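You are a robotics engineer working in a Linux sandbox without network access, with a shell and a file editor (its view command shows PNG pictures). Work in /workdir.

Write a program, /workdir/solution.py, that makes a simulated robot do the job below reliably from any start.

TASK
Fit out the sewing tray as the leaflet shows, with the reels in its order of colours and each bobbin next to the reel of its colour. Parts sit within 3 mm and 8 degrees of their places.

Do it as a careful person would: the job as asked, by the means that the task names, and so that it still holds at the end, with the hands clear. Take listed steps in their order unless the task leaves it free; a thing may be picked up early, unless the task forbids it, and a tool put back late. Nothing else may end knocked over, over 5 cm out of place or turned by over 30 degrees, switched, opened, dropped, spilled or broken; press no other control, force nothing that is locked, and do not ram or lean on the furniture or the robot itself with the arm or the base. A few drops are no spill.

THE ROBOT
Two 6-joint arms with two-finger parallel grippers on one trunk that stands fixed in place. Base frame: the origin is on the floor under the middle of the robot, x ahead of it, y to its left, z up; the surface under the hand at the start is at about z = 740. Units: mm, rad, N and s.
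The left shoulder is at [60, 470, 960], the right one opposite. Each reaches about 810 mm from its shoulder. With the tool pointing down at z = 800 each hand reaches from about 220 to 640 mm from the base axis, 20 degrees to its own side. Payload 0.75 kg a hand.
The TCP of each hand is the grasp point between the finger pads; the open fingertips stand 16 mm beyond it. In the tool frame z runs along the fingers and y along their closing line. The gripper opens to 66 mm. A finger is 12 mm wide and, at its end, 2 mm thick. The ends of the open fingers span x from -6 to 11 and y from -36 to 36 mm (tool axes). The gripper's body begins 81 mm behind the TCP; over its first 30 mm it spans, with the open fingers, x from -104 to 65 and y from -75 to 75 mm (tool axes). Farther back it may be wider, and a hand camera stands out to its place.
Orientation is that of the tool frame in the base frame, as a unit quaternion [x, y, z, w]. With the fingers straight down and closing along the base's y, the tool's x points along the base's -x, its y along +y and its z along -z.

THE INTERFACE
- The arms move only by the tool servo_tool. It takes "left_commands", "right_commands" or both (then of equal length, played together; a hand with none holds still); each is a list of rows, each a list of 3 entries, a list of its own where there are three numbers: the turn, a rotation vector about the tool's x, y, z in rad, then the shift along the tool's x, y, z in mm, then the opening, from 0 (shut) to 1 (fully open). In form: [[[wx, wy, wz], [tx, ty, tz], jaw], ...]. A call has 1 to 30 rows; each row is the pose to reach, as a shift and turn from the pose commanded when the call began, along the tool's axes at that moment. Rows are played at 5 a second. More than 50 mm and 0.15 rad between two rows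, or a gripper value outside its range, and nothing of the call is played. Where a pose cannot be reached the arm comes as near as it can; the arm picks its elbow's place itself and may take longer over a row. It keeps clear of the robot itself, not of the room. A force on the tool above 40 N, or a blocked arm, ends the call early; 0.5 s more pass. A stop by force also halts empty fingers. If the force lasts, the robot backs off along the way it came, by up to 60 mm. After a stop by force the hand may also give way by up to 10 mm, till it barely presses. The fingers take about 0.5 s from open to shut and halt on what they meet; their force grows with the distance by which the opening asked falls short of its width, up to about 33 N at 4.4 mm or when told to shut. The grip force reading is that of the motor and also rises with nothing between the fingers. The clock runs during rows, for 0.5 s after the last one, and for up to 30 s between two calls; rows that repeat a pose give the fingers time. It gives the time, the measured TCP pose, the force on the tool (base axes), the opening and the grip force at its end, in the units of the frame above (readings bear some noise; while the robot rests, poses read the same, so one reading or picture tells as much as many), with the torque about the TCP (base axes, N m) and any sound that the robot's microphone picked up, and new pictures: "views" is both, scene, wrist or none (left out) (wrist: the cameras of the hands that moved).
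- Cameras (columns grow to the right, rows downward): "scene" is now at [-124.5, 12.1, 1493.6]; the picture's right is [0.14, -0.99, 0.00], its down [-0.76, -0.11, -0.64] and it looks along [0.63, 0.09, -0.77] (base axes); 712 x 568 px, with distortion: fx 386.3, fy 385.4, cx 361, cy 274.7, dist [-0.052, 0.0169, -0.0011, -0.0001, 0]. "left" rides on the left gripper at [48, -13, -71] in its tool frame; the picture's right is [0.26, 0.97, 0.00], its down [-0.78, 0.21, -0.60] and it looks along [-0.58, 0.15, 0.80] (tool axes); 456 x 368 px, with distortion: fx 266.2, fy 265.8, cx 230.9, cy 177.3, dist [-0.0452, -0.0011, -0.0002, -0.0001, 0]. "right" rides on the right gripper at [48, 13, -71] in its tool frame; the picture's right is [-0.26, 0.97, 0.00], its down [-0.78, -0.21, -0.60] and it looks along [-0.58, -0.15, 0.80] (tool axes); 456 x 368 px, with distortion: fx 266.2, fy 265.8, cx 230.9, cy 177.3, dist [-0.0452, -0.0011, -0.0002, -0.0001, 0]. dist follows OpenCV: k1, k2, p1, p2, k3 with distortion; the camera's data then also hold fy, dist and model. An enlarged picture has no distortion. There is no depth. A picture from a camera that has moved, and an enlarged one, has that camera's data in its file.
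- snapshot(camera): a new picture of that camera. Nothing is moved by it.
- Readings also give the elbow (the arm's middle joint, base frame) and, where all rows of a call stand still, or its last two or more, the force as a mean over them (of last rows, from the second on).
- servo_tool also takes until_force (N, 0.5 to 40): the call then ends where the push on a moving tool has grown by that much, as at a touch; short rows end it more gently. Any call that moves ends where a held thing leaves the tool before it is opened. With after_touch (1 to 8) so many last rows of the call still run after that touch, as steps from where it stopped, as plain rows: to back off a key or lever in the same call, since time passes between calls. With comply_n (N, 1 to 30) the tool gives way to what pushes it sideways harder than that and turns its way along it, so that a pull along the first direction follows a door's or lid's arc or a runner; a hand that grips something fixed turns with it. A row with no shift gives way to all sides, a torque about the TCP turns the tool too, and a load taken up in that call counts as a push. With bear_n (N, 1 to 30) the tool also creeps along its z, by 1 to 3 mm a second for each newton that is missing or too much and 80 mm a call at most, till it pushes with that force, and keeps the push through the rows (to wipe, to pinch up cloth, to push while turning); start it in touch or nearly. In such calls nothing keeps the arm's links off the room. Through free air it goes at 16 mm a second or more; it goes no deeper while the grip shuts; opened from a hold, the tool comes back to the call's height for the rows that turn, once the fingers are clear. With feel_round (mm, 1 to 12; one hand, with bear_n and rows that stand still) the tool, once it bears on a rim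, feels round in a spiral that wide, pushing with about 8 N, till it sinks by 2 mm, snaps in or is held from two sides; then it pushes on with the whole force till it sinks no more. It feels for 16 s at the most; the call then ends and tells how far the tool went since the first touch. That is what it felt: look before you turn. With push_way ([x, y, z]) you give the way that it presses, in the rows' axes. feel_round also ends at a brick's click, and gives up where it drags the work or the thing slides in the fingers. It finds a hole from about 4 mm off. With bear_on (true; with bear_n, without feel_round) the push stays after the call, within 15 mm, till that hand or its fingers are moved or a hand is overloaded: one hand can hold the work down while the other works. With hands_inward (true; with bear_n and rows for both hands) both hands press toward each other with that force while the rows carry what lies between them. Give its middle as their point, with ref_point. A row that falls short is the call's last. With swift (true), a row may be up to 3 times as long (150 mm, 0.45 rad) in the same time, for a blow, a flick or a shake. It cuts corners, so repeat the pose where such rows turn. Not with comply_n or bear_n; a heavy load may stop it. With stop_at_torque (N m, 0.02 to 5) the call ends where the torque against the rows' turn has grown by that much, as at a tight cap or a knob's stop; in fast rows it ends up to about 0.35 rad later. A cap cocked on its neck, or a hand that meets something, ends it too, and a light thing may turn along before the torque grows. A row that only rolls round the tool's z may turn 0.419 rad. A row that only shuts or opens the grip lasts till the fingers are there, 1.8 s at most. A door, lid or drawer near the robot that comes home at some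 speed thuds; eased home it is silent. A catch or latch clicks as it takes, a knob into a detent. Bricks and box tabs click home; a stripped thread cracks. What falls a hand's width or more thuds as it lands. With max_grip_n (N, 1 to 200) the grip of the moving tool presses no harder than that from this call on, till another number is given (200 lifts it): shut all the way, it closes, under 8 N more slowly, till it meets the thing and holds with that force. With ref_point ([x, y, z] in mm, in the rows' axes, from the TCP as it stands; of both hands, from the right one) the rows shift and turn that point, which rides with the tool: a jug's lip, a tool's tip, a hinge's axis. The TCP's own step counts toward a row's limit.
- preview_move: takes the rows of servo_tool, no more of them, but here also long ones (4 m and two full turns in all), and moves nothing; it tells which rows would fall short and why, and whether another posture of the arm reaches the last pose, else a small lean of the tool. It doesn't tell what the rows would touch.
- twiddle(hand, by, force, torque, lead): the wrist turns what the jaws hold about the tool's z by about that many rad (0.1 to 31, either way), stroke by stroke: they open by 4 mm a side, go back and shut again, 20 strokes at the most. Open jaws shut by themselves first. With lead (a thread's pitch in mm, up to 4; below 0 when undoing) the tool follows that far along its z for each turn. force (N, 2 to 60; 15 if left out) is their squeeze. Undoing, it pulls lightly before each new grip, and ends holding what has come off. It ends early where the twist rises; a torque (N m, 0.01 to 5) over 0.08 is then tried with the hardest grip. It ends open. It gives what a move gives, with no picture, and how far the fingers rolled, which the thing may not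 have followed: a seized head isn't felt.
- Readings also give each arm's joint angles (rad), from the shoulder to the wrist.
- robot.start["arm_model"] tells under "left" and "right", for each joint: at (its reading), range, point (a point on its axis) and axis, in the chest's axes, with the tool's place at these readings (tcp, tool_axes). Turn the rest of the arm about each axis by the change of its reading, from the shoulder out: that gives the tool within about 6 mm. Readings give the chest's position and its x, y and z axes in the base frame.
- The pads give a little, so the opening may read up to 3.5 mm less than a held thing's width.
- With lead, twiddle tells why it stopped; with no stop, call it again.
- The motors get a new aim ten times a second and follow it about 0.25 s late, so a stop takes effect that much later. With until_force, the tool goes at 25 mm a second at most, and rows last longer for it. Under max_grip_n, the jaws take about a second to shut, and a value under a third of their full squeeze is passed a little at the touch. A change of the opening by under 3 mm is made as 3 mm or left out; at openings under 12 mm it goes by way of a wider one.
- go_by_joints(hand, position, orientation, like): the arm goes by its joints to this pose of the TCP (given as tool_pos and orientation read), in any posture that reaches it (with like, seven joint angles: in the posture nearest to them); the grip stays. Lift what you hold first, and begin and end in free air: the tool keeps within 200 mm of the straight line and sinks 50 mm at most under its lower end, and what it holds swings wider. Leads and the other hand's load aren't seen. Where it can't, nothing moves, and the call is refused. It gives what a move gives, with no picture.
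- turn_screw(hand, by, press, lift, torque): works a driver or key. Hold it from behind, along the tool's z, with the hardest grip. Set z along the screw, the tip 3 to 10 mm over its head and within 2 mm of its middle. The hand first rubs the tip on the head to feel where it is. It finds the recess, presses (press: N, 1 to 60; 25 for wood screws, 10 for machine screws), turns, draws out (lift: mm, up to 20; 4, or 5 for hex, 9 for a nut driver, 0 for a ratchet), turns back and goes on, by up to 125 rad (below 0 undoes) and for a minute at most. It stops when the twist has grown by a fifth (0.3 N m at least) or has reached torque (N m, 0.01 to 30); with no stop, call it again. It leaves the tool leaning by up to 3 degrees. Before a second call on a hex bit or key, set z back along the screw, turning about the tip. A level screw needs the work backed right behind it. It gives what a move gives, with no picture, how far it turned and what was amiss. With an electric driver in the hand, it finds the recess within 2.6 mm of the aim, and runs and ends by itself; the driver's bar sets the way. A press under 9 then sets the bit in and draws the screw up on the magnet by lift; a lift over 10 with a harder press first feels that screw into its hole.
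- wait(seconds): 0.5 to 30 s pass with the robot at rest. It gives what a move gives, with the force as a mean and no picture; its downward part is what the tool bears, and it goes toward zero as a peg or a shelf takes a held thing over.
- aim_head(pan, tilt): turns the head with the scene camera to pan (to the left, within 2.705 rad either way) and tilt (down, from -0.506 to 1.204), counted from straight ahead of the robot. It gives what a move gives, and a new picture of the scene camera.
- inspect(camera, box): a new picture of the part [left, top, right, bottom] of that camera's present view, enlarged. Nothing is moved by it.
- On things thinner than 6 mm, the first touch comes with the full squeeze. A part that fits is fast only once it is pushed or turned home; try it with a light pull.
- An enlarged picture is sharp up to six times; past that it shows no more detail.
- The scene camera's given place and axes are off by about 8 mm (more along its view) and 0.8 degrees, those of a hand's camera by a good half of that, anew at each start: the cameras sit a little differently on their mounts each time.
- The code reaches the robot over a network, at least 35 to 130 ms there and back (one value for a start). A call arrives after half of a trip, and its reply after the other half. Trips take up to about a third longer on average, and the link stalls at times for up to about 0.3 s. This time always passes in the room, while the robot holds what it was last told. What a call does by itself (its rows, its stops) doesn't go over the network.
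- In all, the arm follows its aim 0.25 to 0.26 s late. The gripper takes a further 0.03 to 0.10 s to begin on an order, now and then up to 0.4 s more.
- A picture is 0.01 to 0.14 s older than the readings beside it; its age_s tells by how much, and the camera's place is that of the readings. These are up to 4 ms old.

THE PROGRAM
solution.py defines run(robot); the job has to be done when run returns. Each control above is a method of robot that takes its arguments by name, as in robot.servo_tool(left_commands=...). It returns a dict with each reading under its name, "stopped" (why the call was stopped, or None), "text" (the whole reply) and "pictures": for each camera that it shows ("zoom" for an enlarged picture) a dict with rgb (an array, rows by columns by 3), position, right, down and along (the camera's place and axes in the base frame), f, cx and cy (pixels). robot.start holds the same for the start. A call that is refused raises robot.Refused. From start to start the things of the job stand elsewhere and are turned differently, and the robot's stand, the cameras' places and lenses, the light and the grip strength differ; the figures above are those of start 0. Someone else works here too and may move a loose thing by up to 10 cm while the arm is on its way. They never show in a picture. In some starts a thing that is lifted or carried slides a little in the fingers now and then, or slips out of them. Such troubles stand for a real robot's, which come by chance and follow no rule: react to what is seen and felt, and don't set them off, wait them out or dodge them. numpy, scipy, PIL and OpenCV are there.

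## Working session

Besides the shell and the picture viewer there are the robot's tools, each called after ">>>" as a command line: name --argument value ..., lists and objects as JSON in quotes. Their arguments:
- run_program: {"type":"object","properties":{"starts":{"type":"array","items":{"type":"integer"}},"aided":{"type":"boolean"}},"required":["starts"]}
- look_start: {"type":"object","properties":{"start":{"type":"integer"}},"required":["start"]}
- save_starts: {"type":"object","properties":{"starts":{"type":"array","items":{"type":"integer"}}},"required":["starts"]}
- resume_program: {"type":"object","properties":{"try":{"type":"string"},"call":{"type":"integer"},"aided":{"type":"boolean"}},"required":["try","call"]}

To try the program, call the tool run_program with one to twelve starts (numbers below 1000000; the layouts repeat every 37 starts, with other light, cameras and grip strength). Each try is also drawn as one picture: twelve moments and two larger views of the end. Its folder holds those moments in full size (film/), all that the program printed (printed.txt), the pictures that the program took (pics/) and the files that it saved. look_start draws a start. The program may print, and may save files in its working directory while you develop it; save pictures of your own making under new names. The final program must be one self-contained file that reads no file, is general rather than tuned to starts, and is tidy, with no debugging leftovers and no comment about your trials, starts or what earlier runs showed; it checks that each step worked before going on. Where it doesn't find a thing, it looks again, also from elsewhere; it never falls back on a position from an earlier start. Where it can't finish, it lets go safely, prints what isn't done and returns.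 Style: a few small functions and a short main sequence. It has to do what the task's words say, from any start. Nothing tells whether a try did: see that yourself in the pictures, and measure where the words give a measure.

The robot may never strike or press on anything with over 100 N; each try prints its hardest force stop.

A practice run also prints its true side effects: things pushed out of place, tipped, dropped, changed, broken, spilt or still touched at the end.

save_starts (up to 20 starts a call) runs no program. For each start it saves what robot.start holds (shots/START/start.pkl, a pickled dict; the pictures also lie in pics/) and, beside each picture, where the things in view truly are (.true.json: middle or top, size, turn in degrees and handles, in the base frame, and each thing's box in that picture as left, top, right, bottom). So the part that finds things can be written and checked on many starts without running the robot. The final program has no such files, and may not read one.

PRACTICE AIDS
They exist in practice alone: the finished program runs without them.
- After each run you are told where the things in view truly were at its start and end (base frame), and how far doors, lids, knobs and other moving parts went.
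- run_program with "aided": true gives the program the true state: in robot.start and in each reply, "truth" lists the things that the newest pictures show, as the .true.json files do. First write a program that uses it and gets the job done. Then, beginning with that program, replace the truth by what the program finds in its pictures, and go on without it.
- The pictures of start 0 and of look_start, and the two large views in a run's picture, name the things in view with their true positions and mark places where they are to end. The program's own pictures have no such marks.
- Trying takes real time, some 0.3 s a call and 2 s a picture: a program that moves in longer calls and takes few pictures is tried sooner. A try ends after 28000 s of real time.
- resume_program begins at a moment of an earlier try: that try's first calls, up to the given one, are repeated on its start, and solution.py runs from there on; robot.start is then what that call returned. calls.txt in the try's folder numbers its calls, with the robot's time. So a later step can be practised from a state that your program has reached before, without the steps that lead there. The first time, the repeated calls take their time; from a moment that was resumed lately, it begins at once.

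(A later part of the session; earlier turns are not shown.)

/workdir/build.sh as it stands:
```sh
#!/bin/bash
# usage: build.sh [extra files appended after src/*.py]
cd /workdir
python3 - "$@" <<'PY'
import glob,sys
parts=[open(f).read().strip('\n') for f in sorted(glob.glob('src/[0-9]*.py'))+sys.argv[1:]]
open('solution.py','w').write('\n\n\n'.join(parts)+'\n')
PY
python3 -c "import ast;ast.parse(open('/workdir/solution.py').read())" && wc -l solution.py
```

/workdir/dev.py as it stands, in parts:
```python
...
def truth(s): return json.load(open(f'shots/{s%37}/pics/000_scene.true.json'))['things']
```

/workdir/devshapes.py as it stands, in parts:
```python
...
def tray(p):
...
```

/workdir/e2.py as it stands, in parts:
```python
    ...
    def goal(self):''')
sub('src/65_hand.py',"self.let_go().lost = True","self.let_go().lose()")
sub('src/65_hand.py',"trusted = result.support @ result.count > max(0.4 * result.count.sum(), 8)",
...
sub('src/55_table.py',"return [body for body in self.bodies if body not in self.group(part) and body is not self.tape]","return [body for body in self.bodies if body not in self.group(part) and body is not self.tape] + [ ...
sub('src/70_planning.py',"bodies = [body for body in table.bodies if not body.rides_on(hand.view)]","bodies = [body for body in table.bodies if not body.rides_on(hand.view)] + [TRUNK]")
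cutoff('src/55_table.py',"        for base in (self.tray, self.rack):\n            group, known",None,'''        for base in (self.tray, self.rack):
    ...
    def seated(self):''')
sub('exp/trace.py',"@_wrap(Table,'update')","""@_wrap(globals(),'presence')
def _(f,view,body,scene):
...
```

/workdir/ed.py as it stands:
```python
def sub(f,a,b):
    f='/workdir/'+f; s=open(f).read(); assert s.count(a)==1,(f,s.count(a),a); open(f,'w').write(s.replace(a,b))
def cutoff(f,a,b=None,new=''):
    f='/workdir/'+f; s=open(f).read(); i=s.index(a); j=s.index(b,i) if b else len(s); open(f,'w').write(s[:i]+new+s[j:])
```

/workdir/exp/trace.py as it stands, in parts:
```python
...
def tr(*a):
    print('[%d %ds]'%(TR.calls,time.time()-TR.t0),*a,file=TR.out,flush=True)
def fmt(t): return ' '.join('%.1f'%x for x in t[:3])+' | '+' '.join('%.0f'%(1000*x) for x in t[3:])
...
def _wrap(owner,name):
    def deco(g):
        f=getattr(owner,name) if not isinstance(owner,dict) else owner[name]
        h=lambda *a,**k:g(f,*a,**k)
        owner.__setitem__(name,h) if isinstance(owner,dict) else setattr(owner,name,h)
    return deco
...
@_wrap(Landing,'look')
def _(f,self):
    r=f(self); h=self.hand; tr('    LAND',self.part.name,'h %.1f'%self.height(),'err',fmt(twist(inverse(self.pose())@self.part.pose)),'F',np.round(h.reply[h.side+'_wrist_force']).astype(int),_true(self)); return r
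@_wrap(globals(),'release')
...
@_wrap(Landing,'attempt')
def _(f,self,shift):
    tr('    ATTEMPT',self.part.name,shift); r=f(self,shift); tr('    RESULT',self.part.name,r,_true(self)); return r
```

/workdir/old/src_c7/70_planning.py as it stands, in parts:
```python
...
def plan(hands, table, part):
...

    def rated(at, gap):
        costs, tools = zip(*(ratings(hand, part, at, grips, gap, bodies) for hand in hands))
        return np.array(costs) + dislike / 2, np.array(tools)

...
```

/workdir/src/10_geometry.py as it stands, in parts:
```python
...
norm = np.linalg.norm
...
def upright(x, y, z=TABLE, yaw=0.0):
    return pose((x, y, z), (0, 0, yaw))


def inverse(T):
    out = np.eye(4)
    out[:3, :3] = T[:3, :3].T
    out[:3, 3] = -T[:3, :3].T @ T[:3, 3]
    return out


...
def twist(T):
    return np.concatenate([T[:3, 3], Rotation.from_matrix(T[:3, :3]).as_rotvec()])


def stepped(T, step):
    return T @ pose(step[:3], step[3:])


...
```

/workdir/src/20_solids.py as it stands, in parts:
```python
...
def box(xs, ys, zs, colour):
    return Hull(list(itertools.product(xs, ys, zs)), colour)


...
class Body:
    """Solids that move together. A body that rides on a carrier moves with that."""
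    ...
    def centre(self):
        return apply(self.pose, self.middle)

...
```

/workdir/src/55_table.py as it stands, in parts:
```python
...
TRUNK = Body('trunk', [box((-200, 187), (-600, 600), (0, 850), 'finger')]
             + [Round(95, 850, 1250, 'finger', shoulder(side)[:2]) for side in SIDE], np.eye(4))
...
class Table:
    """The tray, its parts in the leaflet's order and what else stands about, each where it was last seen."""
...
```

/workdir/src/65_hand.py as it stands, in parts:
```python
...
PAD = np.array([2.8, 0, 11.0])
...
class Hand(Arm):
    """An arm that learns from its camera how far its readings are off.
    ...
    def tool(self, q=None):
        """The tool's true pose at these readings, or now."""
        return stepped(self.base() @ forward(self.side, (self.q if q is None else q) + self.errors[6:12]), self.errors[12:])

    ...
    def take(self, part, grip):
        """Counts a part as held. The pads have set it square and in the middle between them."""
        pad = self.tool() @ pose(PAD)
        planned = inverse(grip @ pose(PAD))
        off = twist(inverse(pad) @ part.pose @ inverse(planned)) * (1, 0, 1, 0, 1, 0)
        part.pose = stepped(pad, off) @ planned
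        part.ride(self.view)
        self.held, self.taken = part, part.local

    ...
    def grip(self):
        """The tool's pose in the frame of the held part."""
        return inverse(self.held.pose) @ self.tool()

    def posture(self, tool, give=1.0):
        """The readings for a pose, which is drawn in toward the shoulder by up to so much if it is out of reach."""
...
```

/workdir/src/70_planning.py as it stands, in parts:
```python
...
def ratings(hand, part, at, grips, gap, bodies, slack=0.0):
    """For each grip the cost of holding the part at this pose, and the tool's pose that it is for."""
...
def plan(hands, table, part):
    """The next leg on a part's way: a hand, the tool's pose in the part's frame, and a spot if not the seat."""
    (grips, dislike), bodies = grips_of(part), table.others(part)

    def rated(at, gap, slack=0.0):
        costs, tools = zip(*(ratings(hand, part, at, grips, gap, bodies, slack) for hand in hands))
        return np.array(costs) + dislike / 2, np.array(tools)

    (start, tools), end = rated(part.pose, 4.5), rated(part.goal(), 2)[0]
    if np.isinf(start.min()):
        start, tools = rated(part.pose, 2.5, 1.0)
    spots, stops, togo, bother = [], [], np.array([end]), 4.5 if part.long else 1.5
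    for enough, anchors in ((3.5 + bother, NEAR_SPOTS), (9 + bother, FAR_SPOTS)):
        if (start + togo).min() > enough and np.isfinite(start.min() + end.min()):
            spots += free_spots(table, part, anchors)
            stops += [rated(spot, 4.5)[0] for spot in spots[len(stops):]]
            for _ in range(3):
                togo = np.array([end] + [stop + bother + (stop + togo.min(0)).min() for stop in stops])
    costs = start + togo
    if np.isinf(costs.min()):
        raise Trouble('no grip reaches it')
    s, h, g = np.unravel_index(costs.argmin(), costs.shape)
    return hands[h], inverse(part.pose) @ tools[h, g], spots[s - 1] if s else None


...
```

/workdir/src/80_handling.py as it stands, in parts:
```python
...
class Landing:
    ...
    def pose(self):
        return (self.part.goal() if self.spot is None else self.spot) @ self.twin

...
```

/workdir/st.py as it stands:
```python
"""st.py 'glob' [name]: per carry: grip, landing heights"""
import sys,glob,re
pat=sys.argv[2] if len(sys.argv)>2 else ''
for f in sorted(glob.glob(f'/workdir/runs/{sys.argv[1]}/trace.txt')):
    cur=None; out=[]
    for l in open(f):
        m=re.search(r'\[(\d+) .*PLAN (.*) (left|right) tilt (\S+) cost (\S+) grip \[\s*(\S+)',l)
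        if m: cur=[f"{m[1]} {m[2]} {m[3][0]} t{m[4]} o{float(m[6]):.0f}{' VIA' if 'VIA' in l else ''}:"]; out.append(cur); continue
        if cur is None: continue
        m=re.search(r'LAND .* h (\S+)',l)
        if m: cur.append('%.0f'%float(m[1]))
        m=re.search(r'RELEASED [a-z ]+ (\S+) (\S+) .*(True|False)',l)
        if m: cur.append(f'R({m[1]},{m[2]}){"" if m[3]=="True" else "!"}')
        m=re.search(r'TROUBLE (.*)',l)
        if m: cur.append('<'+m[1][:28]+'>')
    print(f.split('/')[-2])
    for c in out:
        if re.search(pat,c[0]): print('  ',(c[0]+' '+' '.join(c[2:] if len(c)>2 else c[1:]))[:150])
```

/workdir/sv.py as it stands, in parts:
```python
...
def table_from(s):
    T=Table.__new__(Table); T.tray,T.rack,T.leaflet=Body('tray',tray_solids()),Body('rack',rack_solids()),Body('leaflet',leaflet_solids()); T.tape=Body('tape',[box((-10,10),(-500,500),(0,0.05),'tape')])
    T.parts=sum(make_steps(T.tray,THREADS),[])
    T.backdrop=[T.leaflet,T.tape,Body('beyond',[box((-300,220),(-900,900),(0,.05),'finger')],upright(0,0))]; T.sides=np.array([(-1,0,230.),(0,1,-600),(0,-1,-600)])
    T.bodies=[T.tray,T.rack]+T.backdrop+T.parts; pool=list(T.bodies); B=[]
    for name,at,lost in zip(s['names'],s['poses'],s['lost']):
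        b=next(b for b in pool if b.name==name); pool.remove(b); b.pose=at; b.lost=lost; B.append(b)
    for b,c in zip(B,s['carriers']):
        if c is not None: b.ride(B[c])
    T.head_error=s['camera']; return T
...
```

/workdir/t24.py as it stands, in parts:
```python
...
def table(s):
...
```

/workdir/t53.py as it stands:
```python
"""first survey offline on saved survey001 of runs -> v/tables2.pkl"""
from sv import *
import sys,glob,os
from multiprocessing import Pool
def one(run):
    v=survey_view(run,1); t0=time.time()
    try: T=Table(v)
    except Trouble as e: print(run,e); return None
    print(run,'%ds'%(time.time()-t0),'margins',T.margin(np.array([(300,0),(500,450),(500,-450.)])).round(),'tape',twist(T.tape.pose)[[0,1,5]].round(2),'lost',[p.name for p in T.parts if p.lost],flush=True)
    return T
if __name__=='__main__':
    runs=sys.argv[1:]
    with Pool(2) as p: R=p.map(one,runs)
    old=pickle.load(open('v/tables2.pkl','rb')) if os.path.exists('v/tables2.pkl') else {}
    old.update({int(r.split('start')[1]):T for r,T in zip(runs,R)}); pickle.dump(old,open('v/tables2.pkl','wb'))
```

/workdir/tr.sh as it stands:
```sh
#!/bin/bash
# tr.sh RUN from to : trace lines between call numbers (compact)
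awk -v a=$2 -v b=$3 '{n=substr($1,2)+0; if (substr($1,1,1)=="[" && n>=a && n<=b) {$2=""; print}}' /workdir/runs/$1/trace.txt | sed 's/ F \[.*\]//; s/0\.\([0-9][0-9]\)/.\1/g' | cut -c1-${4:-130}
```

```bash
cd /workdir && export OMP_NUM_THREADS=1 && python3 - <<'E'
from ed import *
sub('src/70_planning.py','''        start, tools = rated(part.pose, 2.5, 1.0)
''','''        start, tools = rated(pose(part.centre(), (0, 0.15, 0)) @ pose(-part.centre()) @ part.pose, 3)
''')
sub('src/70_planning.py','''    def rated(at, gap, slack=0.0):
        costs, tools = zip(*(ratings(hand, part, at, grips, gap, bodies, slack) for hand in hands))''','''    def rated(at, gap):
        costs, tools = zip(*(ratings(hand, part, at, grips, gap, bodies) for hand in hands))''')
sub('src/70_planning.py','''    """The next leg on a part's way: a hand, the tool's pose in the part's frame, and a spot if not the seat."""''',
'''    """The next leg on a part's way: a hand, the tool's pose in the part's frame, and a spot if not the seat.

    A part too close to the trunk for any square grip is taken with the hand leaning away from it.
    """''')
sub('src/65_hand.py','''        pad = self.tool() @ pose(PAD)
        planned = inverse(grip @ pose(PAD))
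        off = twist(inverse(pad) @ part.pose @ inverse(planned)) * (1, 0, 1, 0, 1, 0)
        part.pose = stepped(pad, off) @ planned
''','''        pad, square, across = self.tool() @ pose(PAD), grip @ pose(PAD), grip[:3, 1]
        square[:3, :3] = pose(turn=np.cross(across, across * (1, 1, 0)))[:3, :3] @ square[:3, :3]
        off = twist(inverse(pad) @ part.pose @ square) * (1, 0, 1, 0, 1, 0)
        part.pose = stepped(pad, off) @ inverse(square)
''')
sub('exp/trace.py','''def _(f,self):
    r=f(self); h=self.hand; tr('    LAND\'''','''def _(f,self,*a,**k):
    r=f(self,*a,**k); h=self.hand; tr('    LAND\'''')
sub('exp/trace.py','''def _(f,self,shift):
    tr('    ATTEMPT',self.part.name,shift); r=f(self,shift);''','''def _(f,self):
    tr('    ATTEMPT',self.part.name,self.shift); r=f(self);''')
open('exp/trace.py','a').write('''@_wrap(Hand,'look_at_tray')
def _(f,self,table):
    b=table.tray.pose; r=f(self,table)
    if not r or norm(b-table.tray.pose)>1e-6: tr('    TRAYLOOK',r,fmt(twist(inverse(b)@table.tray.pose)))
    return r
''')
E
python3 t24.py 33; python3 -c "
from dev import *
print(truth(33)[4])"; ./build.sh exp/trace.py; cat lk.py | head -30
```

```text
33 20 6s 
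{'name': 'bobbin rail', 'centre': [245.0, 270.0, 761.0], 'size': [162.0, 26.0, 43.0], 'yaw': 90.0, 'tilt': 0, 'foot_top_z': [740.0, 783.0], 'box': [204, 310, 278, 327]}
1925 solution.py
"""lk.py RUN n1 n2 ... : overlays of saved looks (n = after, -n = before, rn = raw)"""
from core import *
import sys
def restore(run,n,after=True):
    s0,s1=pickle.load(open(f'/workdir/runs/{run}/look{n:03d}.pkl','rb')); s=s1 if after else s0
    pic=dict(s0['pic']); pic['rgb']=cv2.imdecode(pic['rgb'],1)
    T=Table.__new__(Table); T.tray,T.rack,T.leaflet=Body('tray',tray_solids()),Body('rack',rack_solids()),Body('leaflet',leaflet_solids()); T.tape=Body('tape',[box((-10,10),(-500,500),(0,0.05),'tape')])
    T.parts=sum(make_steps(T.tray,THREADS),[])
    T.bodies=[T.tray,T.rack,T.leaflet,T.tape]+T.parts; pool=list(T.bodies); B=[]
    for name,at in zip(s['names'],s['poses']):
        b=next(b for b in pool if b.name==name); pool.remove(b); b.pose=at; B.append(b)
    for b,c in zip(B,s['carriers']):
        if c is not None: b.ride(B[c])
    h=Hand.__new__(Hand); h.side,h.q,h.width,h.errors,h.spread,h.mount,h.picture,h.taken=s['side'],s['q'],s['width'],s['errors'].copy(),s['spread'].copy(),s['mount'],pic,s['taken']
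    h.view=View(pic,s['view']); h.fingers=[Body('finger',finger_solids(k),np.eye(4)) for k in(-1,1)]; h.show_fingers(); h.held=None
    if s['held']: h.held=B[s['held']]; h.held.ride(h.view)
    return h,T
if __name__=='__main__':
    ims=[]
    for a in sys.argv[2:]:
        h,T=restore(sys.argv[1],abs(int(a.strip('r'))),a[0]!='-'); sc=h.expose(T)
        im=overlay(h.view,[b for b in sc if b not in(T.tape,T.leaflet)],sc,2) if a[0]!='r' else cv2.resize((h.view.rgb/h.view.gain.mean()*1.15).clip(0,255).astype(np.uint8),None,fx=2,fy=2,interpolation=cv2.INTER_CUBIC)
        cv2.putText(im,a,(5,25),0,0.9,(255,255,0),2); ims.append(im)
    n=len(ims); sheet(ims,2 if n<=4 else 3,size=(800,650) if n<=2 else (700,565) if n<=4 else (600,485))
```

```bash
cd /workdir && python3 - <<'E'
from ed import *
sub('lk.py',"    T.bodies=[T.tray,T.rack,T.leaflet,T.tape]+T.parts;","    T.backdrop=[T.leaflet,T.tape,Body('beyond',[box((-300,220),(-900,900),(0,.05),'finger')],upright(0,0))]; T.sides=np.array([(-1,0,230.),(0,1,-600),(0,-1,-600)])\n    T.bodies=[T.tray,T.rack]+T.backdrop+T.parts;")
sub('lk.py',"if b not in(T.tape,T.leaflet)","if b not in T.backdrop")
E
./build.sh exp/trace.py
```

```text
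1925 solution.py
```

>>> run_program --starts '[0,3,11,21,33,14,6,1]' --aided true

```text
start 0: the program ran to its end; ended at 1264 s after 678 calls; force stops 0; side effects: none; picture: runs/023_start0/film.png
truly, at the start (base frame, mm): sewing tray middle [480.0, 100.0, 761.0], turned -91.0 degrees; long divider middle [364.0, 67.0, 757.0], turned -84.0 degrees; short divider middle [284.0, 59.0, 757.0], turned -84.0 degrees; short divider middle [324.0, 63.0, 757.0], turned -84.0 degrees; bobbin rail middle [346.0, 525.0, 761.0], turned -167.0 degrees; cotton reel middle [410.0, 390.0, 761.0], turned 17.0 degrees; wound bobbin middle [308.0, 262.0, 746.0], turned 93.0 degrees; cotton reel middle [620.0, 275.0, 761.0], turned -129.0 degrees; wound bobbin middle [587.0, 490.0, 746.0], turned -151.0 degrees; cotton reel middle [538.0, 439.0, 761.0], turned 149.0 degrees; wound bobbin middle [555.0, 307.0, 746.0], turned -76.0 degrees; cotton reel middle [616.0, 222.0, 761.0], turned -99.0 degrees; wound bobbin middle [376.0, 294.0, 746.0], turned 25.0 degrees; cotton reel middle [520.0, 359.0, 761.0], turned 148.0 degrees; wound bobbin middle [269.0, 333.0, 746.0], turned 115.0 degrees; pincushion middle [300.0, -249.0, 765.0], turned 45.0 degrees
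truly, at the end (base frame, mm): sewing tray middle [480.0, 101.0, 761.0], turned -91.0 degrees; long divider middle [480.0, 101.0, 760.0], turned -92.0 degrees; short divider middle [478.0, 13.0, 760.0], turned 179.0 degrees; short divider middle [480.0, 73.0, 760.0], turned -1.0 degrees; bobbin rail middle [452.0, 161.0, 769.0], turned -91.0 degrees; cotton reel middle [513.0, 228.0, 769.0], turned 122.0 degrees; wound bobbin middle [454.0, 229.0, 786.0], turned -162.0 degrees; cotton reel middle [513.0, 194.0, 769.0], turned -174.0 degrees; wound bobbin middle [453.0, 195.0, 786.0], turned 134.0 degrees; cotton reel middle [512.0, 160.0, 769.0], turned 14.0 degrees; wound bobbin middle [453.0, 161.0, 786.0], turned -121.0 degrees; cotton reel middle [511.0, 126.0, 769.0], turned 171.0 degrees; wound bobbin middle [452.0, 127.0, 786.0], turned 161.0 degrees; cotton reel middle [511.0, 92.0, 769.0], turned -2.0 degrees; wound bobbin middle [451.0, 93.0, 786.0], turned -110.0 degrees; pincushion middle [509.0, 43.0, 773.0], turned -47.0 degrees
Not done: nothing

start 3: the program ran to its end; ended at 1102 s after 571 calls; force stops 0; side effects: none; picture: runs/023_start3/film.png
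truly, at the start (base frame, mm): sewing tray middle [600.0, -62.0, 761.0], turned -86.0 degrees; long divider middle [444.0, 15.0, 757.0], turned -80.0 degrees; short divider middle [365.0, 1.0, 757.0], turned -80.0 degrees; short divider middle [405.0, 8.0, 757.0], turned -80.0 degrees; bobbin rail middle [347.0, 175.0, 761.0], turned -115.0 degrees; cotton reel middle [554.0, 294.0, 761.0], turned 84.0 degrees; wound bobbin middle [446.0, 214.0, 746.0], turned 39.0 degrees; cotton reel middle [622.0, 146.0, 761.0], turned -146.0 degrees; wound bobbin middle [436.0, 384.0, 746.0], turned -153.0 degrees; cotton reel middle [730.0, 255.0, 761.0], turned -151.0 degrees; wound bobbin middle [579.0, 203.0, 746.0], turned -75.0 degrees; cotton reel middle [657.0, 215.0, 761.0], turned 77.0 degrees; wound bobbin middle [551.0, 140.0, 746.0], turned 112.0 degrees; cotton reel middle [601.0, 284.0, 761.0], turned -93.0 degrees; wound bobbin middle [349.0, 297.0, 746.0], turned 136.0 degrees; pincushion middle [500.0, -303.0, 765.0], turned -56.0 degrees
truly, at the end (base frame, mm): sewing tray middle [614.0, -59.0, 761.0], turned -86.0 degrees; long divider middle [489.0, -391.0, 752.0], turned 120.0 degrees; short divider middle [365.0, 2.0, 757.0], turned -81.0 degrees; short divider middle [405.0, 8.0, 757.0], turned -81.0 degrees; bobbin rail middle [580.0, -1.0, 769.0], turned -86.0 degrees; cotton reel middle [634.0, 70.0, 769.0], turned -18.0 degrees; wound bobbin middle [575.0, 67.0, 786.0], turned 119.0 degrees; cotton reel middle [637.0, 37.0, 769.0], turned 159.0 degrees; wound bobbin middle [577.0, 33.0, 786.0], turned -104.0 degrees; cotton reel middle [640.0, 3.0, 769.0], turned -146.0 degrees; wound bobbin middle [579.0, -1.0, 786.0], turned -144.0 degrees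; cotton reel middle [642.0, -31.0, 769.0], turned 110.0 degrees; wound bobbin middle [582.0, -35.0, 786.0], turned 136.0 degrees; cotton reel middle [644.0, -64.0, 769.0], turned 126.0 degrees; wound bobbin middle [585.0, -68.0, 786.0], turned -38.0 degrees; pincushion middle [500.0, -303.0, 765.0], turned -56.0 degrees
long divider: a pose is out of reach
long divider: no grip reaches it
long divider: no grip reaches it
long divider: no grip reaches it
long divider: no grip reaches it
long divider: no grip reaches it
Not done: long divider, short divider, short divider, pincushion, canister, ribbon, block, thimble, needle case

start 11: the program ran to its end; ended at 1827 s after 897 calls; force stops 0; side effects: none; picture: runs/023_start11/film.png
truly, at the start (base frame, mm): sewing tray middle [530.0, -68.0, 761.0], turned 108.0 degrees; long divider middle [384.0, 30.0, 757.0], turned -85.0 degrees; short divider middle [304.0, 22.0, 757.0], turned -85.0 degrees; short divider middle [344.0, 26.0, 757.0], turned -85.0 degrees; bobbin rail middle [482.0, 387.0, 761.0], turned 177.0 degrees; cotton reel middle [553.0, 312.0, 761.0], turned 45.0 degrees; wound bobbin middle [302.0, 155.0, 746.0], turned -109.0 degrees; cotton reel middle [591.0, 161.0, 761.0], turned 42.0 degrees; wound bobbin middle [540.0, 257.0, 746.0], turned 113.0 degrees; cotton reel middle [680.0, 357.0, 761.0], turned 159.0 degrees; wound bobbin middle [459.0, 277.0, 746.0], turned 81.0 degrees; cotton reel middle [520.0, 203.0, 761.0], turned 106.0 degrees; wound bobbin middle [446.0, 166.0, 746.0], turned 114.0 degrees; cotton reel middle [633.0, 224.0, 761.0], turned 58.0 degrees; wound bobbin middle [488.0, 157.0, 746.0], turned 109.0 degrees; pincushion middle [359.0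, -451.0, 765.0], turned -155.0 degrees
truly, at the end (base frame, mm): sewing tray middle [529.0, -64.0, 761.0], turned 108.0 degrees; long divider middle [529.0, -64.0, 760.0], turned 108.0 degrees; short divider middle [502.0, 19.0, 760.0], turned -162.0 degrees; short divider middle [520.0, -38.0, 760.0], turned -162.0 degrees; bobbin rail middle [576.0, -112.0, 769.0], turned -72.0 degrees; cotton reel middle [541.0, -195.0, 769.0], turned 139.0 degrees; wound bobbin middle [596.0, -177.0, 786.0], turned 165.0 degrees; cotton reel middle [529.0, -163.0, 769.0], turned -31.0 degrees; wound bobbin middle [587.0, -144.0, 786.0], turned 75.0 degrees; cotton reel middle [519.0, -131.0, 769.0], turned 95.0 degrees; wound bobbin middle [576.0, -111.0, 786.0], turned 99.0 degrees; cotton reel middle [509.0, -98.0, 769.0], turned 20.0 degrees; wound bobbin middle [566.0, -79.0, 786.0], turned 41.0 degrees; cotton reel middle [498.0, -66.0, 769.0], turned 47.0 degrees; wound bobbin middle [556.0, -47.0, 786.0], turned 44.0 degrees; pincushion middle [482.0, -17.0, 773.0], turned 78.0 degrees
Not done: nothing

start 21: the program ran to its end; ended at 1617 s after 832 calls; force stops 0; side effects: none; picture: runs/023_start21/film.png
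truly, at the start (base frame, mm): sewing tray middle [599.0, -44.0, 761.0], turned -76.0 degrees; long divider middle [425.0, -61.0, 757.0], turned -79.0 degrees; short divider middle [346.0, -76.0, 757.0], turned -79.0 degrees; short divider middle [386.0, -68.0, 757.0], turned -79.0 degrees; bobbin rail middle [328.0, 279.0, 761.0], turned -95.0 degrees; cotton reel middle [477.0, 328.0, 761.0], turned 103.0 degrees; wound bobbin middle [432.0, 125.0, 746.0], turned -180.0 degrees; cotton reel middle [497.0, 175.0, 761.0], turned -151.0 degrees; wound bobbin middle [562.0, 341.0, 746.0], turned -62.0 degrees; cotton reel middle [723.0, 303.0, 761.0], turned -29.0 degrees; wound bobbin middle [521.0, 226.0, 746.0], turned -10.0 degrees; cotton reel middle [600.0, 193.0, 761.0], turned 62.0 degrees; wound bobbin middle [557.0, 148.0, 746.0], turned 86.0 degrees; cotton reel middle [631.0, 254.0, 761.0], turned 110.0 degrees; wound bobbin middle [435.0, 166.0, 746.0], turned -79.0 degrees; pincushion middle [677.0, -308.0, 765.0], turned 103.0 degrees
truly, at the end (base frame, mm): sewing tray middle [617.0, -51.0, 761.0], turned -78.0 degrees; long divider middle [617.0, -51.0, 760.0], turned -78.0 degrees; short divider middle [635.0, -136.0, 760.0], turned -168.0 degrees; short divider middle [623.0, -78.0, 760.0], turned -168.0 degrees; bobbin rail middle [575.0, 2.0, 769.0], turned -78.0 degrees; cotton reel middle [620.0, 81.0, 769.0], turned 145.0 degrees; wound bobbin middle [561.0, 68.0, 786.0], turned -108.0 degrees; cotton reel middle [628.0, 47.0, 769.0], turned 146.0 degrees; wound bobbin middle [568.0, 35.0, 786.0], turned -170.0 degrees; cotton reel middle [635.0, 14.0, 769.0], turned -42.0 degrees; wound bobbin middle [575.0, 1.0, 786.0], turned 1.0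 degrees; cotton reel middle [641.0, -19.0, 769.0], turned 38.0 degrees; wound bobbin middle [582.0, -32.0, 786.0], turned 113.0 degrees; cotton reel middle [648.0, -53.0, 769.0], turned 63.0 degrees; wound bobbin middle [589.0, -64.0, 786.0], turned -128.0 degrees; pincushion middle [659.0, -101.0, 773.0], turned 102.0 degrees
green reel: it is not where it should be
Not done: nothing

start 33: the program ran to its end; ended at 1119 s after 607 calls; force stops 0; side effects: none; picture: runs/023_start33/film.png
truly, at the start (base frame, mm): sewing tray middle [522.0, 112.0, 761.0], turned -91.0 degrees; long divider middle [394.0, 106.0, 757.0], turned -85.0 degrees; short divider middle [314.0, 99.0, 757.0], turned -85.0 degrees; short divider middle [354.0, 103.0, 757.0], turned -85.0 degrees; bobbin rail middle [245.0, 270.0, 761.0], turned 90.0 degrees; cotton reel middle [483.0, 316.0, 761.0], turned 98.0 degrees; wound bobbin middle [345.0, 374.0, 746.0], turned 25.0 degrees; cotton reel middle [637.0, 76.0, 761.0], turned -44.0 degrees; wound bobbin middle [471.0, 505.0, 746.0], turned 83.0 degrees; cotton reel middle [569.0, 451.0, 761.0], turned 78.0 degrees; wound bobbin middle [450.0, 402.0, 746.0], turned -165.0 degrees; cotton reel middle [573.0, 343.0, 761.0], turned 96.0 degrees; wound bobbin middle [433.0, 344.0, 746.0], turned 7.0 degrees; cotton reel middle [756.0, 297.0, 761.0], turned 9.0 degrees; wound bobbin middle [408.0, 433.0, 746.0], turned 57.0 degrees; pincushion middle [608.0, -138.0, 765.0], turned -142.0 degrees
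truly, at the end (base frame, mm): sewing tray middle [523.0, 112.0, 761.0], turned -91.0 degrees; long divider middle [523.0, 112.0, 760.0], turned -91.0 degrees; short divider middle [521.0, 24.0, 760.0], turned 179.0 degrees; short divider middle [522.0, 84.0, 760.0], turned -1.0 degrees; bobbin rail middle [494.0, 173.0, 769.0], turned -91.0 degrees; cotton reel middle [556.0, 239.0, 769.0], turned -22.0 degrees; wound bobbin middle [495.0, 241.0, 786.0], turned 144.0 degrees; cotton reel middle [555.0, 205.0, 769.0], turned 30.0 degrees; wound bobbin middle [495.0, 206.0, 786.0], turned 113.0 degrees; cotton reel middle [555.0, 171.0, 769.0], turned 32.0 degrees; wound bobbin middle [495.0, 173.0, 786.0], turned -31.0 degrees; cotton reel middle [554.0, 137.0, 769.0], turned 51.0 degrees; wound bobbin middle [494.0, 139.0, 786.0], turned 157.0 degrees; cotton reel middle [554.0, 103.0, 769.0], turned -67.0 degrees; wound bobbin middle [493.0, 105.0, 786.0], turned 161.0 degrees; pincushion middle [551.0, 54.0, 773.0], turned -166.0 degrees
needle case: it is not where it should be
Not done: needle case

start 14: the program ran to its end; ended at 1773 s after 915 calls; force stops 0; side effects: none; picture: runs/023_start14/film.png
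truly, at the start (base frame, mm): sewing tray middle [517.0, -110.0, 761.0], turned 107.0 degrees; long divider middle [376.0, -132.0, 757.0], turned -90.0 degrees; short divider middle [296.0, -132.0, 757.0], turned -90.0 degrees; short divider middle [336.0, -132.0, 757.0], turned -90.0 degrees; bobbin rail middle [342.0, 110.0, 761.0], turned -10.0 degrees; cotton reel middle [533.0, 257.0, 761.0], turned 158.0 degrees; wound bobbin middle [326.0, 169.0, 746.0], turned 24.0 degrees; cotton reel middle [615.0, 150.0, 761.0], turned 149.0 degrees; wound bobbin middle [384.0, 279.0, 746.0], turned 114.0 degrees; cotton reel middle [540.0, 355.0, 761.0], turned 42.0 degrees; wound bobbin middle [564.0, 306.0, 746.0], turned -29.0 degrees; cotton reel middle [522.0, 153.0, 761.0], turned -116.0 degrees; wound bobbin middle [484.0, 90.0, 746.0], turned 166.0 degrees; cotton reel middle [603.0, 246.0, 761.0], turned -108.0 degrees; wound bobbin middle [341.0, 310.0, 746.0], turned 54.0 degrees; pincushion middle [363.0, -332.0, 765.0], turned -164.0 degrees
truly, at the end (base frame, mm): sewing tray middle [514.0, -107.0, 761.0], turned 107.0 degrees; long divider middle [514.0, -107.0, 760.0], turned 107.0 degrees; short divider middle [489.0, -24.0, 760.0], turned 17.0 degrees; short divider middle [506.0, -81.0, 760.0], turned -163.0 degrees; bobbin rail middle [560.0, -155.0, 769.0], turned 108.0 degrees; cotton reel middle [523.0, -238.0, 769.0], turned -156.0 degrees; wound bobbin middle [580.0, -220.0, 786.0], turned -50.0 degrees; cotton reel middle [513.0, -205.0, 769.0], turned 165.0 degrees; wound bobbin middle [570.0, -187.0, 786.0], turned -123.0 degrees; cotton reel middle [503.0, -173.0, 769.0], turned -1.0 degrees; wound bobbin middle [560.0, -155.0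, 786.0], turned -41.0 degrees; cotton reel middle [493.0, -141.0, 769.0], turned -69.0 degrees; wound bobbin middle [550.0, -123.0, 786.0], turned 108.0 degrees; cotton reel middle [484.0, -109.0, 769.0], turned 179.0 degrees; wound bobbin middle [539.0, -91.0, 786.0], turned -79.0 degrees; pincushion middle [470.0, -60.0, 773.0], turned -43.0 degrees
Not done: nothing

start 6: the program ran to its end; ended at 1472 s after 769 calls; force stops 0; side effects: none; picture: runs/023_start6/film.png
truly, at the start (base frame, mm): sewing tray middle [589.0, -51.0, 761.0], turned -95.0 degrees; long divider middle [398.0, -104.0, 757.0], turned -82.0 degrees; short divider middle [319.0, -115.0, 757.0], turned -82.0 degrees; short divider middle [358.0, -109.0, 757.0], turned -82.0 degrees; bobbin rail middle [331.0, 155.0, 761.0], turned 64.0 degrees; cotton reel middle [457.0, 186.0, 761.0], turned 110.0 degrees; wound bobbin middle [478.0, 249.0, 746.0], turned -120.0 degrees; cotton reel middle [687.0, 147.0, 761.0], turned 38.0 degrees; wound bobbin middle [452.0, 369.0, 746.0], turned -144.0 degrees; cotton reel middle [601.0, 317.0, 761.0], turned -1.0 degrees; wound bobbin middle [552.0, 251.0, 746.0], turned 171.0 degrees; cotton reel middle [547.0, 193.0, 761.0], turned 171.0 degrees; wound bobbin middle [477.0, -43.0, 746.0], turned 115.0 degrees; cotton reel middle [611.0, 185.0, 761.0], turned -73.0 degrees; wound bobbin middle [414.0, 253.0, 746.0], turned -89.0 degrees; pincushion middle [453.0, -448.0, 765.0], turned -163.0 degrees
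truly, at the end (base frame, mm): sewing tray middle [593.0, -47.0, 761.0], turned -96.0 degrees; long divider middle [593.0, -47.0, 760.0], turned -96.0 degrees; short divider middle [583.0, -134.0, 760.0], turned -6.0 degrees; short divider middle [590.0, -74.0, 760.0], turned 174.0 degrees; bobbin rail middle [569.0, 16.0, 769.0], turned 83.0 degrees; cotton reel middle [637.0, 76.0, 769.0], turned 164.0 degrees; wound bobbin middle [577.0, 84.0, 786.0], turned 173.0 degrees; cotton reel middle [632.0, 43.0, 769.0], turned 61.0 degrees; wound bobbin middle [573.0, 50.0, 786.0], turned 121.0 degrees; cotton reel middle [630.0, 9.0, 769.0], turned 53.0 degrees; wound bobbin middle [569.0, 16.0, 786.0], turned 122.0 degrees; cotton reel middle [626.0, -24.0, 769.0], turned 89.0 degrees; wound bobbin middle [565.0, -18.0, 786.0], turned 94.0 degrees; cotton reel middle [622.0, -58.0, 769.0], turned -110.0 degrees; wound bobbin middle [562.0, -51.0, 786.0], turned 176.0 degrees; pincushion middle [615.0, -108.0, 773.0], turned -37.0 degrees
Not done: nothing

start 1: the program ran to its end; ended at 1184 s after 651 calls; force stops 0; side effects: none; picture: runs/023_start1/film.png
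truly, at the start (base frame, mm): sewing tray middle [485.0, -60.0, 761.0], turned -94.0 degrees; long divider middle [365.0, 69.0, 757.0], turned -97.0 degrees; short divider middle [285.0, 79.0, 757.0], turned -97.0 degrees; short divider middle [325.0, 74.0, 757.0], turned -97.0 degrees; bobbin rail middle [451.0, 510.0, 761.0], turned 21.0 degrees; cotton reel middle [474.0, 290.0, 761.0], turned -95.0 degrees; wound bobbin middle [505.0, 152.0, 746.0], turned 59.0 degrees; cotton reel middle [621.0, 173.0, 761.0], turned -4.0 degrees; wound bobbin middle [427.0, 348.0, 746.0], turned 100.0 degrees; cotton reel middle [547.0, 345.0, 761.0], turned -10.0 degrees; wound bobbin middle [308.0, 272.0, 746.0], turned 133.0 degrees; cotton reel middle [568.0, 192.0, 761.0], turned -177.0 degrees; wound bobbin middle [433.0, 148.0, 746.0], turned -153.0 degrees; cotton reel middle [664.0, 232.0, 761.0], turned 172.0 degrees; wound bobbin middle [305.0, 346.0, 746.0], turned 124.0 degrees; pincushion middle [630.0, -87.0, 765.0], turned -100.0 degrees
truly, at the end (base frame, mm): sewing tray middle [488.0, -59.0, 761.0], turned -94.0 degrees; long divider middle [488.0, -59.0, 760.0], turned -94.0 degrees; short divider middle [481.0, -145.0, 760.0], turned 176.0 degrees; short divider middle [486.0, -86.0, 760.0], turned 176.0 degrees; bobbin rail middle [462.0, 4.0, 769.0], turned 86.0 degrees; cotton reel middle [527.0, 67.0, 769.0], turned -68.0 degrees; wound bobbin middle [468.0, 72.0, 786.0], turned 41.0 degrees; cotton reel middle [525.0, 33.0, 769.0], turned -58.0 degrees; wound bobbin middle [465.0, 38.0, 786.0], turned -25.0 degrees; cotton reel middle [522.0, -1.0, 769.0], turned -133.0 degrees; wound bobbin middle [463.0, 4.0, 786.0], turned -81.0 degrees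; cotton reel middle [520.0, -34.0, 769.0], turned 179.0 degrees; wound bobbin middle [461.0, -30.0, 786.0], turned 130.0 degrees; cotton reel middle [518.0, -69.0, 769.0], turned 138.0 degrees; wound bobbin middle [458.0, -65.0, 786.0], turned -135.0 degrees; pincushion middle [515.0, -117.0, 773.0], turned -5.0 degrees
Not done: nothing
```

```bash
cd /workdir
ls runs/023_start0/film | head -20; python3 st.py '023_start3' 'long'; python3 st.py '023_start33' 'needle|thimble|block'; grep -c . runs/023_start*/trace.txt; grep -h -E "STOPPED|SOUND" runs/023_*/trace.txt | cut -c1-150 | head -20
```

```text
00_0s.png
01_52s.png
02_94s.png
03_156s.png
04_223s.png
05_313s.png
06_441s.png
07_612s.png
08_800s.png
09_990s.png
10_1157s.png
11_1264s.png
023_start3
   29 long divider r t40 o70: 32 37 30 32 34 20 6 16 36 <a pose is out of reach> 85 14 6 2 2 R(0.0,-1.4)! <no grip reaches it> <no grip reaches it> <no g
023_start33
   495 block r t-20 o0: 36 28 18 1 R(0.9,-0.9)
   547 thimble r t-20 o0: 27 16 6 1 R(0.1,0.1)
   580 needle case r t-20 o0: <it is not where it should be>
runs/023_start0/trace.txt:720
runs/023_start1/trace.txt:696
runs/023_start11/trace.txt:931
runs/023_start14/trace.txt:956
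runs/023_start21/trace.txt:855
runs/023_start3/trace.txt:541
runs/023_start33/trace.txt:636
runs/023_start6/trace.txt:812
```

View /workdir/runs/023_start33/film.png

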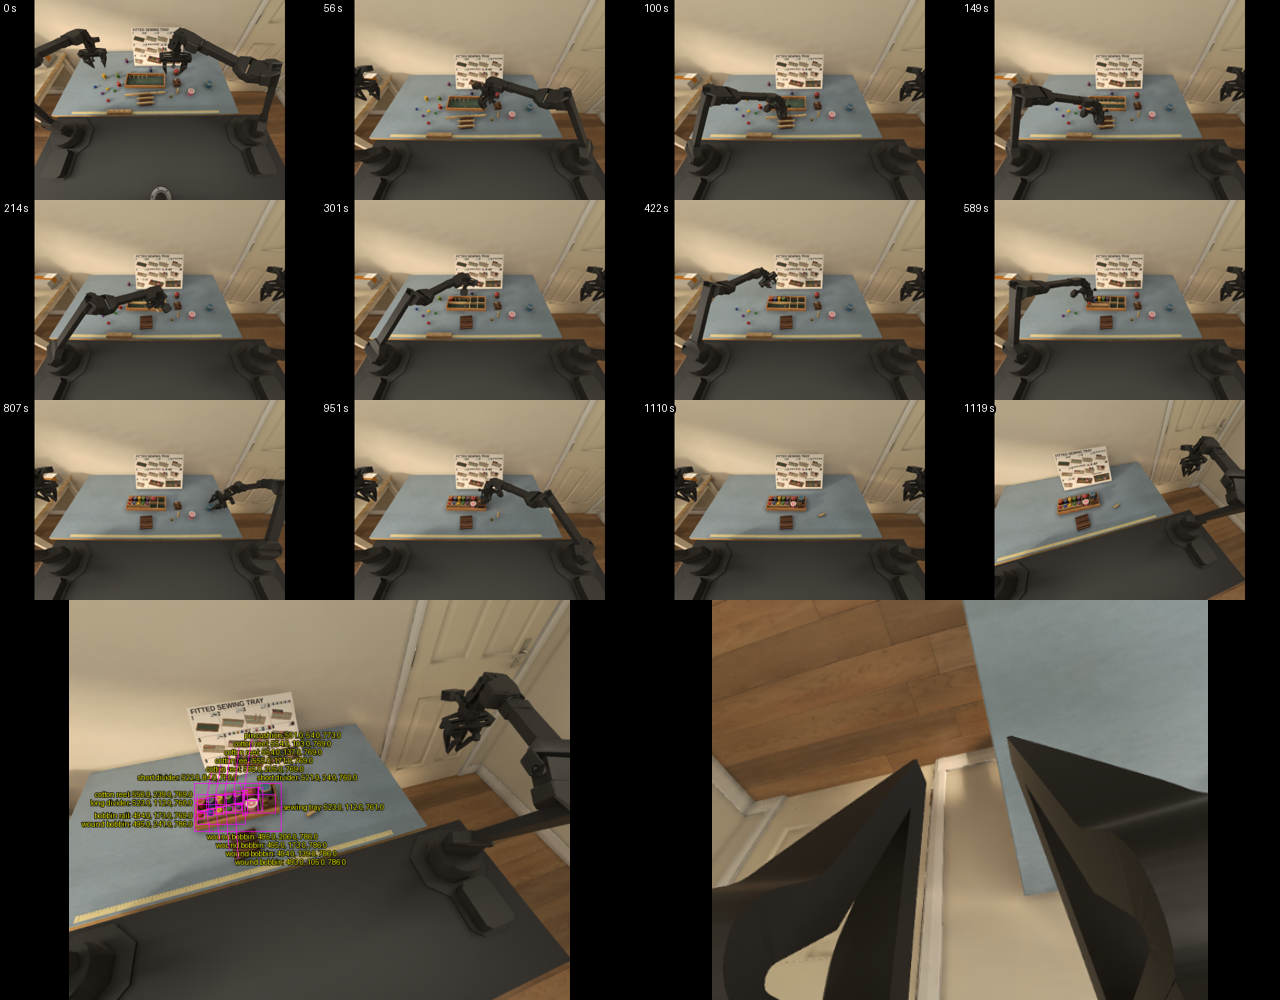

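```bash
cd /workdir && ./tr.sh 023_start33 570 610 150; ./tr.sh 023_start3 29 90 150 | grep -v "held\|  look"
```

```text
[571  reach 4 miss 0.9 -0.4 0.8 0.2 | -2 -2 -0 run-in 0 w 15.8
[572  look 227 r corr 0.1 0.1 -0.0 | -0 0 -0 trat:.53 racr:.82 lond:.43 shod:.76 shod:.45 rair:.48 purb:.74 canc:.55 ribr:.78 blob:.70
[572  held .44 0.1 0.0 0.1 | -0 -3 -0
[572  LAND thimble h 16.2 err -0.6 -0.3 16.2 | -2 -3 -1
[574  look 228 r corr -0.1 -0.1 0.0 | 1 0 -1 trat:.55 racr:.79 lond:.39 shod:.94 shod:.44 rair:.50 purb:.80 canc:.47 ribr:.75 blob:.62
[574  held .46 0.2 -0.1 0.1 | -0 -2 -0
[574  LAND thimble h 6.3 err -1.1 -0.8 6.3 | 3 2 6
[576  look 229 r corr 0.2 0.2 0.0 | 0 0 -0 trat:.58 racr:.78 lond:.34 shod:.78 shod:.39 rair:.42 purb:.91 canc:.53 ribr:.73 blob:.67
[576  held .41 -0.1 -0.0 -0.0 | 0 -1 0
[576  LAND thimble h 0.9 err -1.0 -0.5 0.9 | 5 4 8
[576  RESULT thimble True
[578  look 230 r corr -0.0 0.0 0.0 | -0 0 1 trat:.58 racr:.81 lond:.35 shod:.84 shod:.35 rair:.37 purb:.87 canc:.51 ribr:.74 blob:.56 thit:.18
[580  look 231 r corr -0.1 -0.0 -0.3 | 0 -0 -0 trat:.52 racr:.89 lond:.49 shod:.68 shod:.43 rair:.47 greb:.78 purb:.88 pinp:.32 canc:.65 ribr:.72 blob
[580  presence .69 thimble
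[580  RELEASED thimble 0.1 0.1 -0.0 | 0 0 1 True
[580  PLAN needle case right tilt -20 cost 0.1 grip [ 0. -0. 51.07] from [ 398.5 -128.88 740. ]
[584  look 232 r corr 0.0 0.0 0.0 | 0 0 0 neec:.00
[584  presence -.17 needle case
[584  TROUBLE it is not where it should be
[593  survey 233
[593  UPDATE lond:p.15 rair:p.53 shod:p.06 shod:p-.05 blob:p.84 pinp:p.62 canc:p.63 ribr:p.71 neec:.00 redr:p.56 blur:p.42 yelr:p.60 grer:p.48 purr:p.
[593  moved rack 343.2 104.4 740.0 | 0 -0 -1478 -> 344.7 104.6 740.0 | 0 -0 -1483
[593  moved needle case 398.5 -128.9 740.0 | -0 0 0 -> 0.0 0.0 0.0 | 0 0 0 LOST
[600  survey 234
[600  UPDATE lond:p.12 rair:p.53 shod:p.08 shod:p-.05 blob:p.84 pinp:p.61 canc:p.64 ribr:p.72 redr:p.55 blur:p.41 yelr:p.61 grer:p.48 purr:p.49 thit:p
[600  moved tray 515.0 114.6 740.0 | 0 -0 -1586 -> 516.6 112.5 740.0 | 0 -0 -1586
[600  moved rack 344.7 104.6 740.0 | 0 -0 -1483 -> 346.2 102.5 740.0 | 0 -0 -1484
[607  survey 235
[607  UPDATE lond:p.16 rair:p.54 shod:p.07 shod:p-.04 blob:p.85 pinp:p.63 canc:p.64 ribr:p.72 redr:p.56 blur:p.44 yelr:p.62 grer:p.50 purr:p.50 thit:p
[607  moved tray 516.6 112.5 740.0 | 0 -0 -1586 -> 515.2 117.9 740.0 | 0 -0 -1586
[607  moved rack 346.2 102.5 740.0 | 0 -0 -1484 -> 344.7 107.9 740.0 | 0 -0 -1483
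[607  END
[29  PLAN long divider right tilt 40 cost 0.1 grip [70. -0. 18.58] from [442.35 13.82 745. ]
[33  reach 1 miss 0.3 -0.2 -0.2 -0.2 | 6 -1 -2 run-in 0 w 19.0
[36  reach 2 miss 0.7 -0.7 -0.0 0.4 | -3 -1 -0 run-in 0 w 19.0
[43  LAND long divider h 74.4 err -0.2 2.4 74.2 | 10 -1 -2 tilt 1
[44  reach 1 miss 2.0 -0.6 0.6 -6.4 | -7 5 8 run-in 0 w 4.0
[45  LAND long divider h 31.7 err -0.5 -0.1 31.0 | -10 -5 -4 tilt 1
[45  ATTEMPT long divider [0. 0.]
[46  reach 1 miss 2.3 -0.9 -1.4 -4.8 | -3 6 7 run-in 0 w 4.0
[50  LAND long divider h 36.6 err -0.4 9.7 35.9 | 7 -5 -7 tilt 0
[50  TRUEUP change 0.1 0.0 -0.4 | -0 -6 -1 total 0.0 0.6 -0.1 | -1 -2 -6 TRUE [-1.4 9.1 36.6] tilt 0
[54  reach 4 miss 2.1 -1.2 1.1 -0.7 | -3 -1 -0 run-in 0 w 4.0
[55  LAND long divider h 30.4 err -1.3 -1.3 30.4 | -1 -0 5 tilt 0
[59  reach 4 miss 1.5 -1.4 0.2 0.4 | -1 2 2 run-in 0 w 4.0
[60  LAND long divider h 31.7 err -0.3 -1.4 31.3 | -0 -3 2 tilt 1
[64  reach 4 miss 1.6 0.3 -1.1 2.5 | 0 -3 -6 run-in 0 w 4.0
[65  LAND long divider h 34.2 err 1.3 0.1 33.7 | 4 3 4 tilt 0
[67  LAND long divider h 20.1 err 0.9 -0.0 19.8 | -4 2 2 tilt 1
[69  LAND long divider h 5.7 err 0.2 0.4 5.4 | 10 -1 -1 tilt 0
[71  LAND long divider h 16.4 err 4.0 0.2 13.5 | 39 -20 0 tilt 2
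[73  LAND long divider h 35.6 err 3.9 -0.4 33.5 | 25 -14 -6 tilt 2
[73  RESULT long divider False TRUE [-0. 0. 31.6] tilt 2
[73  ATTEMPT long divider [-.32 .01]
[73  TROUBLE a pose is out of reach
[83  survey 23
[83  UPDATE rair:.84 shod:.86 shod:.87 blob:.98 pinp:.90 canc:.81 ribr:.88 neec:.89 redr:.89 blur:.81 yelr:.73 grer:.86 purr:.87 thit:.83 redb:.97 blu
[83  moved tray 598.6 -62.5 740.0 | 0 -0 -1489 -> 606.2 -59.5 740.0 | 0 -0 -1474
[83  moved rack 399.2 4.1 740.0 | -0 -0 -1409 -> 403.3 6.6 740.0 | -0 -0 -1403
[87  LAND long divider h 84.9 err -0.7 -13.1 83.0 | -19 -13 13 tilt 3
[89  reach 2 miss 0.5 0.2 0.2 -0.7 | -3 -2 2 run-in 0 w 4.0
[90  LAND long divider h 13.8 err -0.1 -0.4 13.3 | -2 3 0 tilt 1
[90  ATTEMPT long divider [0. 0.]
```

```bash
cd /workdir && export OMP_NUM_THREADS=1 && grep -n "neec" runs/023_start33/trace.txt | sed 's/corr.*neec/ neec/' | cut -c1-60 | tail -8; grep -n PLAN runs/023_start33/trace.txt | tail -8 | cut -c1-130; ./tr.sh 023_start3 63 74 170; python3 lk.py 023_start3 18 19 20 21
```

```text
563:[526 961s]   look 211 r  neec:1.00
570:[536 981s]   look 215 r  neec:1.00
587:[547 1005s]   look 220 r  neec:1.00
590:[551 1014s]   look 221 r  neec:0.93
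592:[554 1017s]   look 222 r  neec:0.94
594:[556 1019s]   look 223 r  neec:1.00
621:[584 1082s]   look 232 r  neec:0.00
625:[593 1095s] UPDATE lond:p0.15 rair:p0.53 shod:p0.06 shod
421:[389 686s] PLAN purple bobbin left tilt -10 cost 0.1 grip [0.   0.   9.48] from [395.01 435.1  740.  ] 
451:[415 731s] PLAN pincushion right tilt 45 cost 0.1 grip [-0.   -0.   34.57] from [ 600.95 -133.77  740.  ] 
478:[440 778s] PLAN canister right tilt -30 cost 0.1 grip [ 0.   -0.   40.44] from [ 467.8  -380.13  740.  ] 
505:[467 834s] PLAN ribbon right tilt 30 cost 0.1 grip [ 0.    0.   36.44] from [ 393.32 -226.46  740.  ] 
532:[495 895s] PLAN block right tilt -20 cost 0.0 grip [ 0.    0.   33.57] from [ 487.19 -130.85  740.  ] 
562:[522 952s] PLAN canister right tilt -30 cost 0.1 grip [-0.   -0.   40.44] from [545.76  -1.61 747.4 ] 
589:[547 1005s] PLAN thimble right tilt -20 cost 0.1 grip [ 0.   -0.   13.07] from [365.5  -79.49 740.  ] 
620:[580 1074s] PLAN needle case right tilt -20 cost 0.1 grip [ 0.   -0.   51.07] from [ 398.5  -128.88  740.  ] 
[64  reach 4 miss 1.6 0.3 -1.1 2.5 | 0 -3 -6 run-in 0 w 4.0
[65  look 18 r corr 0.2 -0.0 -0.2 | 0 0 0 trat:.65 racr:.90
[65  held .57 -0.0 -0.1 0.0 | 2 1 1
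[65  LAND long divider h 34.2 err 1.3 0.1 33.7 | 4 3 4 tilt 0
[67  look 19 r corr -0.1 -0.2 0.3 | -1 -0 -1 trat:.74 racr:.86
[67  held .69 -0.0 -0.1 0.0 | 3 0 2
[67  LAND long divider h 20.1 err 0.9 -0.0 19.8 | -4 2 2 tilt 1
[69  look 20 r corr 0.4 4.1 -0.2 | 8 1 11 trat:.79 racr:.81
[69  held .82 -0.0 -0.0 -0.0 | -5 5 -5
[69  LAND long divider h 5.7 err 0.2 0.4 5.4 | 10 -1 -1 tilt 0
[71  look 21 r corr 1.3 7.0 -1.6 | 9 1 10 trat:.73 racr:.65
[71  held .75 0.0 0.0 -0.0 | 0 -0 0
[71  LAND long divider h 16.4 err 4.0 0.2 13.5 | 39 -20 0 tilt 2
[73  look 22 r corr 0.2 -1.4 0.3 | -5 1 -7 trat:.67 racr:.92
[73  held .65 0.1 -0.1 0.1 | 10 -7 7
[73  LAND long divider h 35.6 err 3.9 -0.4 33.5 | 25 -14 -6 tilt 2
[73  RESULT long divider False TRUE [-0. 0. 31.6] tilt 2
[73  ATTEMPT long divider [-.32 .01]
[73  TROUBLE a pose is out of reach
```

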